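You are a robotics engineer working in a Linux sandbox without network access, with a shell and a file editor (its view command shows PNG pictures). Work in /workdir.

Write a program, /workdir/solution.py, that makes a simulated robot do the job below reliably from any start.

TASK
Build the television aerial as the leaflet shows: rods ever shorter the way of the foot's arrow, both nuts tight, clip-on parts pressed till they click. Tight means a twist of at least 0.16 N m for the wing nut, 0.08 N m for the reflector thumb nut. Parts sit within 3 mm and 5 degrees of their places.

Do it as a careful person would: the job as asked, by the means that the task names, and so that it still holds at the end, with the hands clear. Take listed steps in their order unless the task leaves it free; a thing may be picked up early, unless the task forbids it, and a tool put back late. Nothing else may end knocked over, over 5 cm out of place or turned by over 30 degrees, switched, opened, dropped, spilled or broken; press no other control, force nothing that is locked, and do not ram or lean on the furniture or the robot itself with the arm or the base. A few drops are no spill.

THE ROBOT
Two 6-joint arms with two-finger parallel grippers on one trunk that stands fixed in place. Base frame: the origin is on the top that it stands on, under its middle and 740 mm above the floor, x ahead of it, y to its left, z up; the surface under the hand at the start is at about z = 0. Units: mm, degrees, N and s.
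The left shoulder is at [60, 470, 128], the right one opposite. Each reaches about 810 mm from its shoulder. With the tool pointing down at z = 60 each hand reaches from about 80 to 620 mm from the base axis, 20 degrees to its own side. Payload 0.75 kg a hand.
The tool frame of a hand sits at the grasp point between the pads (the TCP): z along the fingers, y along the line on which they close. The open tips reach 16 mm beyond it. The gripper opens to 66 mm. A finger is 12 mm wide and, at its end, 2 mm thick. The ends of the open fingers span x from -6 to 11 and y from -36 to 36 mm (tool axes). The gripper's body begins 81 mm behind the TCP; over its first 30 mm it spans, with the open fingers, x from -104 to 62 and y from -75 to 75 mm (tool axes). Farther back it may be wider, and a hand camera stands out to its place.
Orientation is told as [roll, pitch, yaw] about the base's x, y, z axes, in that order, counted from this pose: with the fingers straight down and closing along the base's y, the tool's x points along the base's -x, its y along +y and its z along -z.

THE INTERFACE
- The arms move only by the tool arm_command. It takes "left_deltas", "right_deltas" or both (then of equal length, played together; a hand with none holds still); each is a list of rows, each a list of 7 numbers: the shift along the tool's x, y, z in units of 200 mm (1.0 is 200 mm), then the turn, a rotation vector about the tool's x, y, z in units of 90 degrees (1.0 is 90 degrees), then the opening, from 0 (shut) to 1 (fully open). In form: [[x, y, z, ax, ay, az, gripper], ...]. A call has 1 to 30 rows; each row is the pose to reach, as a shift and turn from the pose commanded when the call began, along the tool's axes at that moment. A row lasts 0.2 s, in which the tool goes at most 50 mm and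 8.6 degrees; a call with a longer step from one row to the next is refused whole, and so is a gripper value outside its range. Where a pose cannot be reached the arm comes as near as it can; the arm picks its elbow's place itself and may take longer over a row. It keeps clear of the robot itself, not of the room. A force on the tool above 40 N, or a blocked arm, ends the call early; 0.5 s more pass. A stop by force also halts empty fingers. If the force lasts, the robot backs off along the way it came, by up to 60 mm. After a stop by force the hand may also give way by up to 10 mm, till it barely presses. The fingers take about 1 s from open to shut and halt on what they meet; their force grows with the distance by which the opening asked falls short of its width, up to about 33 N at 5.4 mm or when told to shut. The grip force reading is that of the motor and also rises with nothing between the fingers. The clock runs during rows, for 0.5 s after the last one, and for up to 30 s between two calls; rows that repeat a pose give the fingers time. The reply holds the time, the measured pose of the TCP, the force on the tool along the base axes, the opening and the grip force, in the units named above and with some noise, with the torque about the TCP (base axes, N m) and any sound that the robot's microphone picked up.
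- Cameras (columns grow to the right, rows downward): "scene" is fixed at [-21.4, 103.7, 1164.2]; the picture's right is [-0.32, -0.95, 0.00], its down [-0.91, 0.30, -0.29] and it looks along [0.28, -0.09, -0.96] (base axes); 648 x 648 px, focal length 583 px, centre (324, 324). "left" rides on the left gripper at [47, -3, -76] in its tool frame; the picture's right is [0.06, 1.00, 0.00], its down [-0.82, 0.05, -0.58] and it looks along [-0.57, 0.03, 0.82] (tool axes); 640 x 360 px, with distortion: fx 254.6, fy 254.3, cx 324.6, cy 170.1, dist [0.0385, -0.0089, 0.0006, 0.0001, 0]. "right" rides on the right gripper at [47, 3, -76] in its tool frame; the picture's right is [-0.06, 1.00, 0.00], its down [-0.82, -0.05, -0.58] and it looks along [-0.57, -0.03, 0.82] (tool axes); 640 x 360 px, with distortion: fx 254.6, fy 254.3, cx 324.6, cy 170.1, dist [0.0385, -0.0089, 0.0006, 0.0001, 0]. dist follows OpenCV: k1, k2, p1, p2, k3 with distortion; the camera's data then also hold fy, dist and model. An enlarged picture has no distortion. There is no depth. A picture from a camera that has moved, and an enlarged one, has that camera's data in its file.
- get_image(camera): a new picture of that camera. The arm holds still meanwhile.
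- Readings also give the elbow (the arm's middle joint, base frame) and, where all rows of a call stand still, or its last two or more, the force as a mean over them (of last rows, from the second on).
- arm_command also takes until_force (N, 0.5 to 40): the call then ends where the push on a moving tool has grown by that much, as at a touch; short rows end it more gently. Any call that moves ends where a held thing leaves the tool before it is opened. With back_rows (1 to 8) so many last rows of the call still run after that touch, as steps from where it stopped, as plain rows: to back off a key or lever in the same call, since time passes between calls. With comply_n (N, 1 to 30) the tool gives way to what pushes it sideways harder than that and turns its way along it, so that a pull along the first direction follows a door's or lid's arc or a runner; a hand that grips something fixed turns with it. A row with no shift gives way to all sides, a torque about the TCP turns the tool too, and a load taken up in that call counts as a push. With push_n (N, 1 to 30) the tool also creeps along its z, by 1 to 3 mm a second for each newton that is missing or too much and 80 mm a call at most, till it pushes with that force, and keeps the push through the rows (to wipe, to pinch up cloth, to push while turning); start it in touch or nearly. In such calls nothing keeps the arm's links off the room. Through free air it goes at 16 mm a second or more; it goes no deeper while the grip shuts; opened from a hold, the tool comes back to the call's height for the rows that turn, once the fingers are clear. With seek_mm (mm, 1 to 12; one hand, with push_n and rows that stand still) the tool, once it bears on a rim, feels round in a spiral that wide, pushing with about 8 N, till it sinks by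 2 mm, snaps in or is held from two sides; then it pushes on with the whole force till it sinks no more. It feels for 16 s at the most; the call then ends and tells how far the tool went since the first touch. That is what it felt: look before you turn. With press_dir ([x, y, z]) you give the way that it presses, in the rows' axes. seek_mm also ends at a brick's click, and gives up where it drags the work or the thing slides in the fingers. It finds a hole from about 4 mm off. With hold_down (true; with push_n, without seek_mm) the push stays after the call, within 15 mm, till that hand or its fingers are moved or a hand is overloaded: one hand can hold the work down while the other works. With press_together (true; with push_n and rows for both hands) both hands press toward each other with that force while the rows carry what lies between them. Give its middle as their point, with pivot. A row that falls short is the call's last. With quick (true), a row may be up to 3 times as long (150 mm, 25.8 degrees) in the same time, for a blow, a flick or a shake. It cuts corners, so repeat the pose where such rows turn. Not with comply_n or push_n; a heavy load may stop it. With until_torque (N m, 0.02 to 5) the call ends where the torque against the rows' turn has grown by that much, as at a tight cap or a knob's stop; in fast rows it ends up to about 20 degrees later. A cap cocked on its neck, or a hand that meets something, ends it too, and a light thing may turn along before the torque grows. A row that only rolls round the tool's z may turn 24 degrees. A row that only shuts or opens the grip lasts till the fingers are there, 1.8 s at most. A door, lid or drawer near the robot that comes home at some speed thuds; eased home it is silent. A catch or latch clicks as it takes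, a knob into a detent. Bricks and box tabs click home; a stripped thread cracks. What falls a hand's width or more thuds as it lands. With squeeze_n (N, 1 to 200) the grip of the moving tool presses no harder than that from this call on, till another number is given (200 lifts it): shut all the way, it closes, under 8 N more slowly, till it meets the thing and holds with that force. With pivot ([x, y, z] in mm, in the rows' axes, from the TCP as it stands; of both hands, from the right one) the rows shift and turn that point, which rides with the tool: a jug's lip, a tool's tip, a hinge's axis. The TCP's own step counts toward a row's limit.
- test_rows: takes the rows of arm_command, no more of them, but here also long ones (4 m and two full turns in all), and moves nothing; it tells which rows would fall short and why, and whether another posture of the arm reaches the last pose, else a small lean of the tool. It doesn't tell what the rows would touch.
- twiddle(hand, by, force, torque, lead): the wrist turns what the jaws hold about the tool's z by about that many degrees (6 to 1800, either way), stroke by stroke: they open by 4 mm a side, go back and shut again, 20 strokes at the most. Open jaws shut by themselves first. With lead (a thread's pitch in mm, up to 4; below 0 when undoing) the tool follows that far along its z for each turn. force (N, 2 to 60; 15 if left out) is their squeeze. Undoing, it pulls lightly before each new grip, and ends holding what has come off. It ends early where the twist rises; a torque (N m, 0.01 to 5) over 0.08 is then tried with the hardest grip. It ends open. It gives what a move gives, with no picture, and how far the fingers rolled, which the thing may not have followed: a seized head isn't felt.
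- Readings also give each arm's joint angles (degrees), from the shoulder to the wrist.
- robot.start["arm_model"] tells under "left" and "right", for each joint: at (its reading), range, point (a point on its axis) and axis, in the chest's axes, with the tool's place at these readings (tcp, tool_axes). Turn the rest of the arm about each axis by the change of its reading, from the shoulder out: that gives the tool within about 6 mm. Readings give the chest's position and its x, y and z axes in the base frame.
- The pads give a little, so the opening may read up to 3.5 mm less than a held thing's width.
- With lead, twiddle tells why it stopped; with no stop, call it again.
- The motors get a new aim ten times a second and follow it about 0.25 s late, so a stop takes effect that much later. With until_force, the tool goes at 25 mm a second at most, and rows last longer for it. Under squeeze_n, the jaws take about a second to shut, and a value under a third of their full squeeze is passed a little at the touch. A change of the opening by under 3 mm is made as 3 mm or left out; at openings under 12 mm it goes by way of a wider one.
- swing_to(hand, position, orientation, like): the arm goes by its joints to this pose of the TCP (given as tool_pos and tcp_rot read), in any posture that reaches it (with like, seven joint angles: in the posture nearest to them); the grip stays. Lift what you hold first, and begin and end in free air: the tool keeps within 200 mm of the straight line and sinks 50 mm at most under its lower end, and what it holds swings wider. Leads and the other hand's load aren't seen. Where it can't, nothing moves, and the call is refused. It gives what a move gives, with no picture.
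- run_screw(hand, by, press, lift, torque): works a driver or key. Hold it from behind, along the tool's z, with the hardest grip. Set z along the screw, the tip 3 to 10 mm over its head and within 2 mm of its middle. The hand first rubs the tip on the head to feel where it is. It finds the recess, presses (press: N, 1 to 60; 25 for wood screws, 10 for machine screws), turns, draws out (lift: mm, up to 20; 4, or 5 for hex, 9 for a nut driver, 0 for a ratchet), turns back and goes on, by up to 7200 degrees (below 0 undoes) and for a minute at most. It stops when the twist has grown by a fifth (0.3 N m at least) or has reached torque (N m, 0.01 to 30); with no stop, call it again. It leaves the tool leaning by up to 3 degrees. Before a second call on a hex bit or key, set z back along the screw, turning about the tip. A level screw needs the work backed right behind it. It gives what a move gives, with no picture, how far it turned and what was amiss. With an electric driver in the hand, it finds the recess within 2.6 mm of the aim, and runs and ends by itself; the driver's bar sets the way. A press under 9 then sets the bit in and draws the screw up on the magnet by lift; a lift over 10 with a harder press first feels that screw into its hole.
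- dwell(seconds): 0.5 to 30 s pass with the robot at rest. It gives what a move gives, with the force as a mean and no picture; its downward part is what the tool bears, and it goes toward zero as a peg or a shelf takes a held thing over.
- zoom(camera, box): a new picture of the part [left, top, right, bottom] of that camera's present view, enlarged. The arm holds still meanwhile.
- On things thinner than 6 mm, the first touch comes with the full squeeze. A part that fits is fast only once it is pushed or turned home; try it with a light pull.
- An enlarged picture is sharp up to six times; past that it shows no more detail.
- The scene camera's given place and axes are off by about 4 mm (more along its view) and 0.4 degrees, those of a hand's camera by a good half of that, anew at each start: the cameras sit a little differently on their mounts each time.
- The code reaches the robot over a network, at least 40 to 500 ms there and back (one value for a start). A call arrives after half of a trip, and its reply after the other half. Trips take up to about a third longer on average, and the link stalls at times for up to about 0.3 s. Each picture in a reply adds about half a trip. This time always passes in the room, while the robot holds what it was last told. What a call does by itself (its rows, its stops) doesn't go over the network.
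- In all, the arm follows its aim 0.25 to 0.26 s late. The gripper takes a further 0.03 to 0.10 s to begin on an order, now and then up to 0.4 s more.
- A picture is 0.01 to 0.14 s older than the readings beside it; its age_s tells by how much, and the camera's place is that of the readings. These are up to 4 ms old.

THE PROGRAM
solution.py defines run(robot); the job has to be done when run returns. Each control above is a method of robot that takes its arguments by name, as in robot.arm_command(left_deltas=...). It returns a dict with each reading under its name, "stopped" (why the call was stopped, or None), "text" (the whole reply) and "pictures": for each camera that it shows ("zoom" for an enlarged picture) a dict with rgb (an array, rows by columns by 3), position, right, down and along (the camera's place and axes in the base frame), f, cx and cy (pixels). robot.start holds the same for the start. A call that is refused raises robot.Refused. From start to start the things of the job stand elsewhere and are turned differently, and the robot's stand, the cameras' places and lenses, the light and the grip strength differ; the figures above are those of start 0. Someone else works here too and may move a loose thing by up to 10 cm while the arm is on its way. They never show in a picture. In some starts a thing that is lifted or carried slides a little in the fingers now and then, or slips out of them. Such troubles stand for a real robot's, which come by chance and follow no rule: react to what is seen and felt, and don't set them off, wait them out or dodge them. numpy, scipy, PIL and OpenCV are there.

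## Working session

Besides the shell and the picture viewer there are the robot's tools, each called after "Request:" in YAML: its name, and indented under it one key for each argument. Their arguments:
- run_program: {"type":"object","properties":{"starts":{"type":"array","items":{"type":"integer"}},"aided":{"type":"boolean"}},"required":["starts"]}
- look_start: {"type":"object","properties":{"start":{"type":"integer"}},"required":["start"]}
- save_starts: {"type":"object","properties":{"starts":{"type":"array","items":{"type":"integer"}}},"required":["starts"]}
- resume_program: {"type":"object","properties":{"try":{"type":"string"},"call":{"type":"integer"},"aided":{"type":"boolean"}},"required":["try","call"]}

Start 0 reads:
clock: 0.0
left_tool_pos: [347.2, 61.0, 243.7]
left_tcp_rot: [0.8, 0.6, -0.3]
left_wrist_force: [0.0, -0.1, 0.5]
left_ft_torque: [-0.02, 0.0, 0.0]
left_grip_width: 65.9
left_gripper_force: 0.1
left_joint angles: [54.9, 35.4, 0.0, 34.1, 0.0, 111.5, 54.6]
left_elbow: [187.9, 288.1, 338.0]
right_tool_pos: [373.8, -284.7, 242.7]
right_tcp_rot: [-0.5, 0.7, 0.1]
right_wrist_force: [0.3, 0.9, 0.3]
right_ft_torque: [0.02, 0.05, 0.02]
right_grip_width: 65.9
right_gripper_force: 0.1
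right_joint angles: [30.6, 1.5, 0.0, 85.4, -0.1, 93.9, 30.4]
right_elbow: [117.9, -436.1, 425.9]
chest position: [0.1, -0.1, 127.8]
chest axes: [[1.0, 0.0, 0.0], [0.0, 1.0, 0.0], [0.0, 0.0, 1.0]]
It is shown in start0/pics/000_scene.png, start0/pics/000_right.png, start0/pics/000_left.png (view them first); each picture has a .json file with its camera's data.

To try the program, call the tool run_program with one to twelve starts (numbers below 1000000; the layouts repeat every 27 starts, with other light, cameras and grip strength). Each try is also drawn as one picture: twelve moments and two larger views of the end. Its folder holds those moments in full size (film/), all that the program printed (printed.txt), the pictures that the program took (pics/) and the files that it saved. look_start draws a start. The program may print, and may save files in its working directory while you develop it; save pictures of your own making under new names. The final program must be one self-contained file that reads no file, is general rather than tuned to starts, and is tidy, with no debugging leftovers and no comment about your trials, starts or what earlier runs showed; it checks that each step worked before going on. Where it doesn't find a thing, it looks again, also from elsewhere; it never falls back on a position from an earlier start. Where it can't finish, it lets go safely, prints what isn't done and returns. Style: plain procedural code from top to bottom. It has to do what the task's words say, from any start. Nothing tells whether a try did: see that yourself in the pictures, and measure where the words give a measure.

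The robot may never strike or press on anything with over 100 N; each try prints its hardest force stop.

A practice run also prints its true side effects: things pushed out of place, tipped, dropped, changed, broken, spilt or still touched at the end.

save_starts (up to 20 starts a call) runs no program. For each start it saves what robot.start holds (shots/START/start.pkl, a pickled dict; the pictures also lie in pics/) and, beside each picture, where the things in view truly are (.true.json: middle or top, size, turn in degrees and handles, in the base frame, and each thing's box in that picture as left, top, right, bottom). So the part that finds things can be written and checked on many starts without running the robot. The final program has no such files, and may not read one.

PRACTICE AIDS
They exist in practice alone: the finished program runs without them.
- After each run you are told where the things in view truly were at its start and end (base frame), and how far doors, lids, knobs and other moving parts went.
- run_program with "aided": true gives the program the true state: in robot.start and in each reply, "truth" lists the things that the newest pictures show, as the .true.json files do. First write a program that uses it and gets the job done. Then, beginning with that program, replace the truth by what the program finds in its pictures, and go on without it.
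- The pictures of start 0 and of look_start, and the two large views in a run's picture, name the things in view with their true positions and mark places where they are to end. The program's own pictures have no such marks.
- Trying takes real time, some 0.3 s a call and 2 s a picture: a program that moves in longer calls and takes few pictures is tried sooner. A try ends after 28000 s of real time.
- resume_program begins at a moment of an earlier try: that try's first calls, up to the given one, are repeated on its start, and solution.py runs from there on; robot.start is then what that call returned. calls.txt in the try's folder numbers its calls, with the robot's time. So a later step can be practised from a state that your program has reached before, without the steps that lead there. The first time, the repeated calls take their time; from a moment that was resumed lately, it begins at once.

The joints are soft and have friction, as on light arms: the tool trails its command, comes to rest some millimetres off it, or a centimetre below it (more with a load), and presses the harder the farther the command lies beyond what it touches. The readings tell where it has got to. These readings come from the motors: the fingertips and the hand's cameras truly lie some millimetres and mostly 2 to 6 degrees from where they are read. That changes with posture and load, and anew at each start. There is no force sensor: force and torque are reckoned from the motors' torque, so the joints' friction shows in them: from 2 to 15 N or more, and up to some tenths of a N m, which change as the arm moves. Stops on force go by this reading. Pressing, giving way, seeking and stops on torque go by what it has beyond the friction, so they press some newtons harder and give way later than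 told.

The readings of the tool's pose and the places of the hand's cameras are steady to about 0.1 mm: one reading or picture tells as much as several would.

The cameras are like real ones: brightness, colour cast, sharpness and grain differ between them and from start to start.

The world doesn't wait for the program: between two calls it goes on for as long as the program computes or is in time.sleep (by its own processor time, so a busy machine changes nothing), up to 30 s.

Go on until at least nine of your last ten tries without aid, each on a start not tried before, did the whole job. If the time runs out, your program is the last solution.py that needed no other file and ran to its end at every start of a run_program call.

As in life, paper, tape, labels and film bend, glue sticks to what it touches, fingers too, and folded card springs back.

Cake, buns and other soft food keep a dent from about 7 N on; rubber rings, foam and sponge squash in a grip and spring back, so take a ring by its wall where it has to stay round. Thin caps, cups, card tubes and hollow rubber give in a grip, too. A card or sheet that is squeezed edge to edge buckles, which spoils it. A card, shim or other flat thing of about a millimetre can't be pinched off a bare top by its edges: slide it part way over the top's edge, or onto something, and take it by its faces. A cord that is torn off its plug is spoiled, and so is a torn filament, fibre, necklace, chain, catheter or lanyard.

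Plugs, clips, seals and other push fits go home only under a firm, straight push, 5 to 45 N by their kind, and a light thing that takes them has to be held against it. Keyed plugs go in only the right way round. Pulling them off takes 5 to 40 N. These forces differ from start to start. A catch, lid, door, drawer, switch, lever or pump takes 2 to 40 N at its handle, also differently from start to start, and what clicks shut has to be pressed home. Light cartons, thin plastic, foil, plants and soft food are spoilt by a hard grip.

```bash
cd /workdir; ls -laR . | head -50; cat start0/pics/*.json; nproc; free -g; python3 -V; python3 -c "import cv2, scipy, numpy; print(cv2.__version__, scipy.__version__, numpy.__version__)"; pip list 2>/dev/null
```

```text
.:
total 16
drwxr-xr-x  4 agent agent 4096 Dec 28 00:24 .
drwxr-xr-x 22 root  root  4096 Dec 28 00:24 ..
drwxr-xr-x  2 agent agent 4096 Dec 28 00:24 pics
drwxr-xr-x  3 agent agent 4096 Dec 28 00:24 start0

./pics:
total 8
drwxr-xr-x 2 agent agent 4096 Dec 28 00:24 .
drwxr-xr-x 4 agent agent 4096 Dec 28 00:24 ..

./start0:
total 12
drwxr-xr-x 3 agent agent 4096 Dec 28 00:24 .
drwxr-xr-x 4 agent agent 4096 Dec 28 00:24 ..
drwxr-xr-x 2 agent agent 4096 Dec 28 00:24 pics

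./start0/pics:
total 1192
drwxr-xr-x 2 agent agent   4096 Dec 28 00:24 .
drwxr-xr-x 3 agent agent   4096 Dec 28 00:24 ..
-rw-r--r-- 1 agent agent    272 Jan  1  1970 000_left.json
-rw-r--r-- 1 agent agent 284016 Jan  1  1970 000_left.png
-rw-r--r-- 1 agent agent    276 Jan  1  1970 000_right.json
-rw-r--r-- 1 agent agent 317569 Jan  1  1970 000_right.png
-rw-r--r-- 1 agent agent    197 Jan  1  1970 000_scene.json
-rw-r--r-- 1 agent agent 590188 Jan  1  1970 000_scene.png
{"position": [301.7, 57.3, 318.7], "right": [-0.0544, 0.9984, 0.0152], "down": [0.8221, 0.0362, 0.5681], "along": [0.5667, 0.0435, -0.8228], "f": 254.6, "cx": 324.6, "cy": 170.1, "fy": 254.3, "dist": [0.0385, -0.0089, 0.0006, 0.0001, 0], "model": "radial", "age_s": 0.015}{"position": [326.9, -281.2, 319.0], "right": [0.0578, 0.9983, -0.0087], "down": [0.8231, -0.0428, 0.5663], "along": [0.5649, -0.0399, -0.8242], "f": 254.6, "cx": 324.6, "cy": 170.1, "fy": 254.3, "dist": [0.0385, -0.0089, 0.0006, 0.0001, 0], "model": "radial", "age_s": 0.021}{"position": [-21.4, 103.7, 1164.2], "right": [-0.3187, -0.9478, 0.0], "down": [-0.9062, 0.3047, -0.2931], "along": [0.2778, -0.0934, -0.9561], "f": 582.9, "cx": 324.0, "cy": 324.0, "age_s": 0.032}2
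               total        used        free      shared  buff/cache   available
Mem:               3           0           3           0           0           3
Swap:              0           0           0
Python 3.13.15
4.12.0 1.16.1 2.3.5
```

View /workdir/start0/pics/000_scene.png

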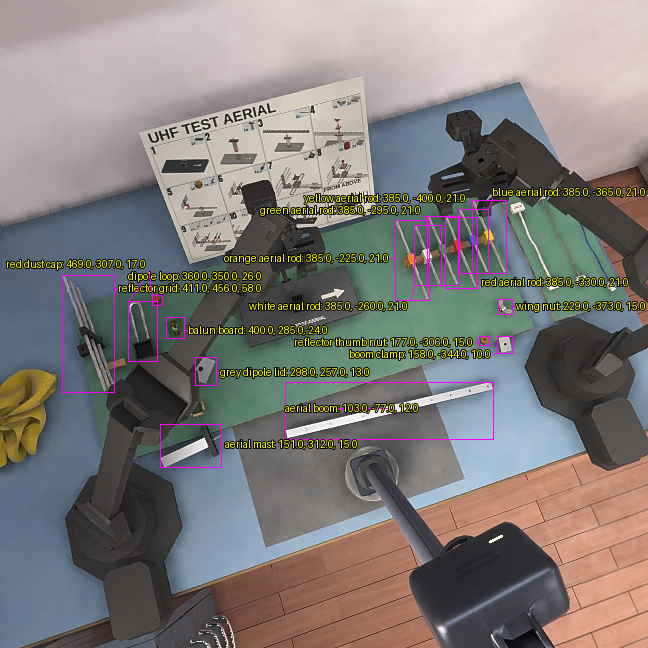

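View /workdir/start0/pics/000_right.png

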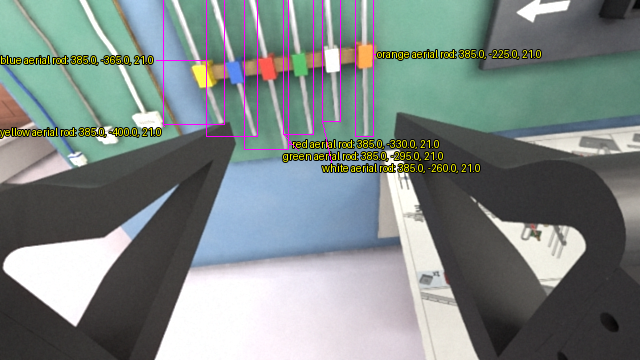

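View /workdir/start0/pics/000_left.png

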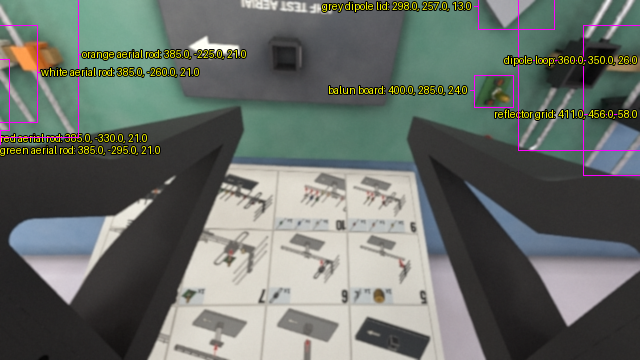

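Request:
save_starts:
  starts: [0,1,2,3,4,5,6,7,8,9,10,11,12,13,14,15,16,17,18,19]

```text
shots/0: start.pkl, pics/000_scene.true.json, pics/000_right.true.json, pics/000_left.true.json
shots/1: start.pkl, pics/000_scene.true.json, pics/000_right.true.json, pics/000_left.true.json
shots/2: start.pkl, pics/000_scene.true.json, pics/000_right.true.json, pics/000_left.true.json
shots/3: start.pkl, pics/000_scene.true.json, pics/000_right.true.json, pics/000_left.true.json
shots/4: start.pkl, pics/000_scene.true.json, pics/000_right.true.json, pics/000_left.true.json
shots/5: start.pkl, pics/000_scene.true.json, pics/000_right.true.json, pics/000_left.true.json
shots/6: start.pkl, pics/000_scene.true.json, pics/000_right.true.json, pics/000_left.true.json
shots/7: start.pkl, pics/000_scene.true.json, pics/000_right.true.json, pics/000_left.true.json
shots/8: start.pkl, pics/000_scene.true.json, pics/000_right.true.json, pics/000_left.true.json
shots/9: start.pkl, pics/000_scene.true.json, pics/000_right.true.json, pics/000_left.true.json
shots/10: start.pkl, pics/000_scene.true.json, pics/000_right.true.json, pics/000_left.true.json
shots/11: start.pkl, pics/000_scene.true.json, pics/000_right.true.json, pics/000_left.true.json
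shots/12: start.pkl, pics/000_scene.true.json, pics/000_right.true.json, pics/000_left.true.json
shots/13: start.pkl, pics/000_scene.true.json, pics/000_right.true.json, pics/000_left.true.json
shots/14: start.pkl, pics/000_scene.true.json, pics/000_right.true.json, pics/000_left.true.json
shots/15: start.pkl, pics/000_scene.true.json, pics/000_right.true.json, pics/000_left.true.json
shots/16: start.pkl, pics/000_scene.true.json, pics/000_right.true.json, pics/000_left.true.json
shots/17: start.pkl, pics/000_scene.true.json, pics/000_right.true.json, pics/000_left.true.json
shots/18: start.pkl, pics/000_scene.true.json, pics/000_right.true.json, pics/000_left.true.json
shots/19: start.pkl, pics/000_scene.true.json, pics/000_right.true.json, pics/000_left.true.json
```

```bash
cd /workdir; ls shots shots/0 shots/0/pics; cat shots/0/pics/*scene*.true.json; python3 -c "
import pickle
s=pickle.load(open('shots/0/start.pkl','rb'))
for k,v in s.items():
    if k!='pictures': print(k,':',v)
print({k:list(v.keys()) for k,v in s['pictures'].items()})
"
```

```text
shots:
0
1
10
11
12
13
14
15
16
17
18
19
2
3
4
5
6
7
8
9

shots/0:
pics
start.pkl

shots/0/pics:
000_left.json
000_left.png
000_left.true.json
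000_right.json
000_right.png
000_right.true.json
000_scene.json
000_scene.png
000_scene.true.json
{"time_s": 0.0, "things": [{"name": "aerial boom", "centre": [103.0, -77.0, 12.0], "size": [420.0, 15.0, 24.0], "yaw": -95.0, "tilt": 0, "foot_top_z": [0.0, 25.0], "box": [285, 382, 493, 439]}, {"name": "boom clamp", "centre": [158.0, -344.0, 10.0], "size": [30.0, 22.0, 11.0], "yaw": 174.0, "tilt": 17, "foot_top_z": [0.0, 20.0], "box": [497, 336, 512, 353]}, {"name": "reflector grid", "centre": [411.0, 456.0, 58.0], "size": [50.0, 250.0, 100.0], "yaw": 97.0, "tilt": 0, "foot_top_z": [8.0, 108.0], "box": [62, 275, 114, 392]}, {"name": "balun board", "centre": [400.0, 285.0, 24.0], "size": [31.0, 37.0, 31.0], "yaw": -90.0, "tilt": 0, "foot_top_z": [8.0, 39.0], "box": [166, 317, 184, 338]}, {"name": "aerial mast", "centre": [151.0, 312.0, 15.0], "size": [64.0, 22.0, 121.0], "yaw": 7.0, "tilt": 87, "foot_top_z": [-5.0, 34.0], "box": [160, 424, 221, 467]}, {"name": "wing nut", "centre": [229.0, -373.0, 15.0], "size": [36.0, 14.0, 17.0], "yaw": 19.0, "tilt": 90, "foot_top_z": [8.0, 22.0], "box": [498, 299, 512, 314]}, {"name": "red aerial rod", "centre": [385.0, -330.0, 21.0], "size": [14.0, 200.0, 25.0], "yaw": -90.0, "tilt": 0, "foot_top_z": [8.0, 33.0], "box": [445, 217, 477, 288]}, {"name": "orange aerial rod", "centre": [385.0, -225.0, 21.0], "size": [14.0, 188.0, 25.0], "yaw": -90.0, "tilt": 0, "foot_top_z": [8.0, 33.0], "box": [395, 220, 429, 300]}, {"name": "yellow aerial rod", "centre": [385.0, -400.0, 21.0], "size": [14.0, 176.0, 25.0], "yaw": -90.0, "tilt": 0, "foot_top_z": [8.0, 33.0], "box": [472, 200, 506, 273]}, {"name": "green aerial rod", "centre": [385.0, -295.0, 21.0], "size": [14.0, 164.0, 25.0], "yaw": -90.0, "tilt": 0, "foot_top_z": [8.0, 33.0], "box": [427,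 216, 458, 285]}, {"name": "blue aerial rod", "centre": [385.0, -365.0, 21.0], "size": [14.0, 152.0, 25.0], "yaw": -90.0, "tilt": 0, "foot_top_z": [8.0, 33.0], "box": [459, 209, 488, 273]}, {"name": "white aerial rod", "centre": [385.0, -260.0, 21.0], "size": [14.0, 140.0, 25.0], "yaw": -90.0, "tilt": 0, "foot_top_z": [8.0, 33.0], "box": [414, 225, 441, 285]}, {"name": "reflector thumb nut", "centre": [177.0, -306.0, 15.0], "size": [16.0, 16.0, 14.0], "yaw": -132.0, "tilt": 0, "foot_top_z": [8.0, 22.0], "box": [479, 336, 489, 345]}, {"name": "dipole loop", "centre": [360.0, 350.0, 26.0], "size": [38.0, 232.0, 36.0], "yaw": -90.0, "tilt": 0, "foot_top_z": [8.0, 44.0], "box": [128, 301, 157, 361]}, {"name": "grey dipole lid", "centre": [298.0, 257.0, 13.0], "size": [43.0, 49.0, 10.0], "yaw": -127.0, "tilt": 0, "foot_top_z": [8.0, 18.0], "box": [195, 357, 216, 385]}, {"name": "red dust cap", "centre": [469.0, 307.0, 17.0], "size": [16.0, 16.0, 17.0], "yaw": 77.0, "tilt": 0, "foot_top_z": [8.0, 25.0], "box": [152, 295, 162, 305]}]}stopped : None
text : clock: 0.0
left_tool_pos: [347.2, 61.0, 243.7]
left_tcp_rot: [0.8, 0.6, -0.3]
left_wrist_force: [0.0, -0.1, 0.5]
left_ft_torque: [-0.02, 0.0, 0.0]
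left_grip_width: 65.9
left_gripper_force: 0.1
left_joint angles: [54.9, 35.4, 0.0, 34.1, 0.0, 111.5, 54.6]
left_elbow: [187.9, 288.1, 338.0]
right_tool_pos: [373.8, -284.7, 242.7]
right_tcp_rot: [-0.5, 0.7, 0.1]
right_wrist_force: [0.3, 0.9, 0.3]
right_ft_torque: [0.02, 0.05, 0.02]
right_grip_width: 65.9
right_gripper_force: 0.1
right_joint angles: [30.6, 1.5, 0.0, 85.4, -0.1, 93.9, 30.4]
right_elbow: [117.9, -436.1, 425.9]
chest position: [0.1, -0.1, 127.8]
chest axes: [[1.0, 0.0, 0.0], [0.0, 1.0, 0.0], [0.0, 0.0, 1.0]]
clock : 0.0
left_tool_pos : [347.2, 61.0, 243.7]
left_tcp_rot : [0.8, 0.6, -0.3]
left_wrist_force : [0.0, -0.1, 0.5]
left_ft_torque : [-0.02, 0.0, 0.0]
left_grip_width : 65.9
left_gripper_force : 0.1
left_joint angles : [54.9, 35.4, 0.0, 34.1, 0.0, 111.5, 54.6]
left_elbow : [187.9, 288.1, 338.0]
right_tool_pos : [373.8, -284.7, 242.7]
right_tcp_rot : [-0.5, 0.7, 0.1]
right_wrist_force : [0.3, 0.9, 0.3]
right_ft_torque : [0.02, 0.05, 0.02]
right_grip_width : 65.9
right_gripper_force : 0.1
right_joint angles : [30.6, 1.5, 0.0, 85.4, -0.1, 93.9, 30.4]
right_elbow : [117.9, -436.1, 425.9]
chest position : [0.1, -0.1, 127.8]
chest axes : [[1.0, 0.0, 0.0], [0.0, 1.0, 0.0], [0.0, 0.0, 1.0]]
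arm_model : {'left': {'at': [54.93, 35.36, 0.0, 34.11, 0.03, 111.52, 54.57], 'range': [[-175.0, 175.0], [-104.0, 70.0], [0.0, 0.0], [2.0, 178.0], [-175.0, 175.0], [-105.0, 126.0], [-175.0, 175.0]], 'point': [[60.0, 470.0, -48.0], [60.0, 470.0, 0.0], [60.0, 470.0, 0.0], [187.7, 288.2, 210.2], [295.3, 134.9, 280.3], [349.1, 58.2, 315.4], [348.0, 59.7, 210.7]], 'axis': [[0.0, 0.0, -1.0], [0.8184, 0.5746, 0.0], [0.0, 0.0, 0.0], [0.8184, 0.5746, 0.0], [-0.5382, 0.7665, -0.3506], [0.8185, 0.5745, -0.0005], [0.0105, -0.014, 0.9998]], 'slides': [False, False, False, False, False, False, False], 'tcp': [347.1, 61.0, 115.7], 'tool_axes': [[-0.9999, 0.0056, 0.0098], [0.0057, 0.9999, 0.014], [-0.0097, 0.014, -0.9999]]}, 'right': {'at': [30.57, 1.54, 0.0, 85.38, -0.05, 93.92, 30.43], 'range': [[-175.0, 175.0], [-104.0, 70.0], [0.0, 0.0], [2.0, 178.0], [-175.0, 175.0], [-105.0, 126.0], [-175.0, 175.0]], 'point': [[60.0, -470.0, -48.0], [60.0, -470.0, 0.0], [60.0, -470.0, 0.0], [118.2, -435.6, 298.3], [290.1, -334.1, 309.1], [376.1, -283.3, 314.4], [374.8, -284.1, 209.7]], 'axis': [[0.0, 0.0, 1.0], [-0.5086, 0.861, 0.0], [0.0, 0.0, 0.0], [-0.5086, 0.861, 0.0], [0.8598, 0.5079, 0.0537], [-0.5086, 0.861, -0.0009], [-0.0123, -0.0083, -0.9999]], 'slides': [False, False, False, False, False, False, False], 'tcp': [373.7, -284.9, 114.7], 'tool_axes': [[-0.9999, -0.0015, 0.0115], [-0.0016, 1.0, -0.0082], [-0.0115, -0.0083, -0.9999]]}}
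{'scene': ['position', 'right', 'down', 'along', 'f', 'cx', 'cy', 'age_s', 'rgb'], 'right': ['position', 'right', 'down', 'along', 'f', 'cx', 'cy', 'fy', 'dist', 'model', 'age_s', 'rgb'], 'left': ['position', 'right', 'down', 'along', 'f', 'cx', 'cy', 'fy', 'dist', 'model', 'age_s', 'rgb']}
```

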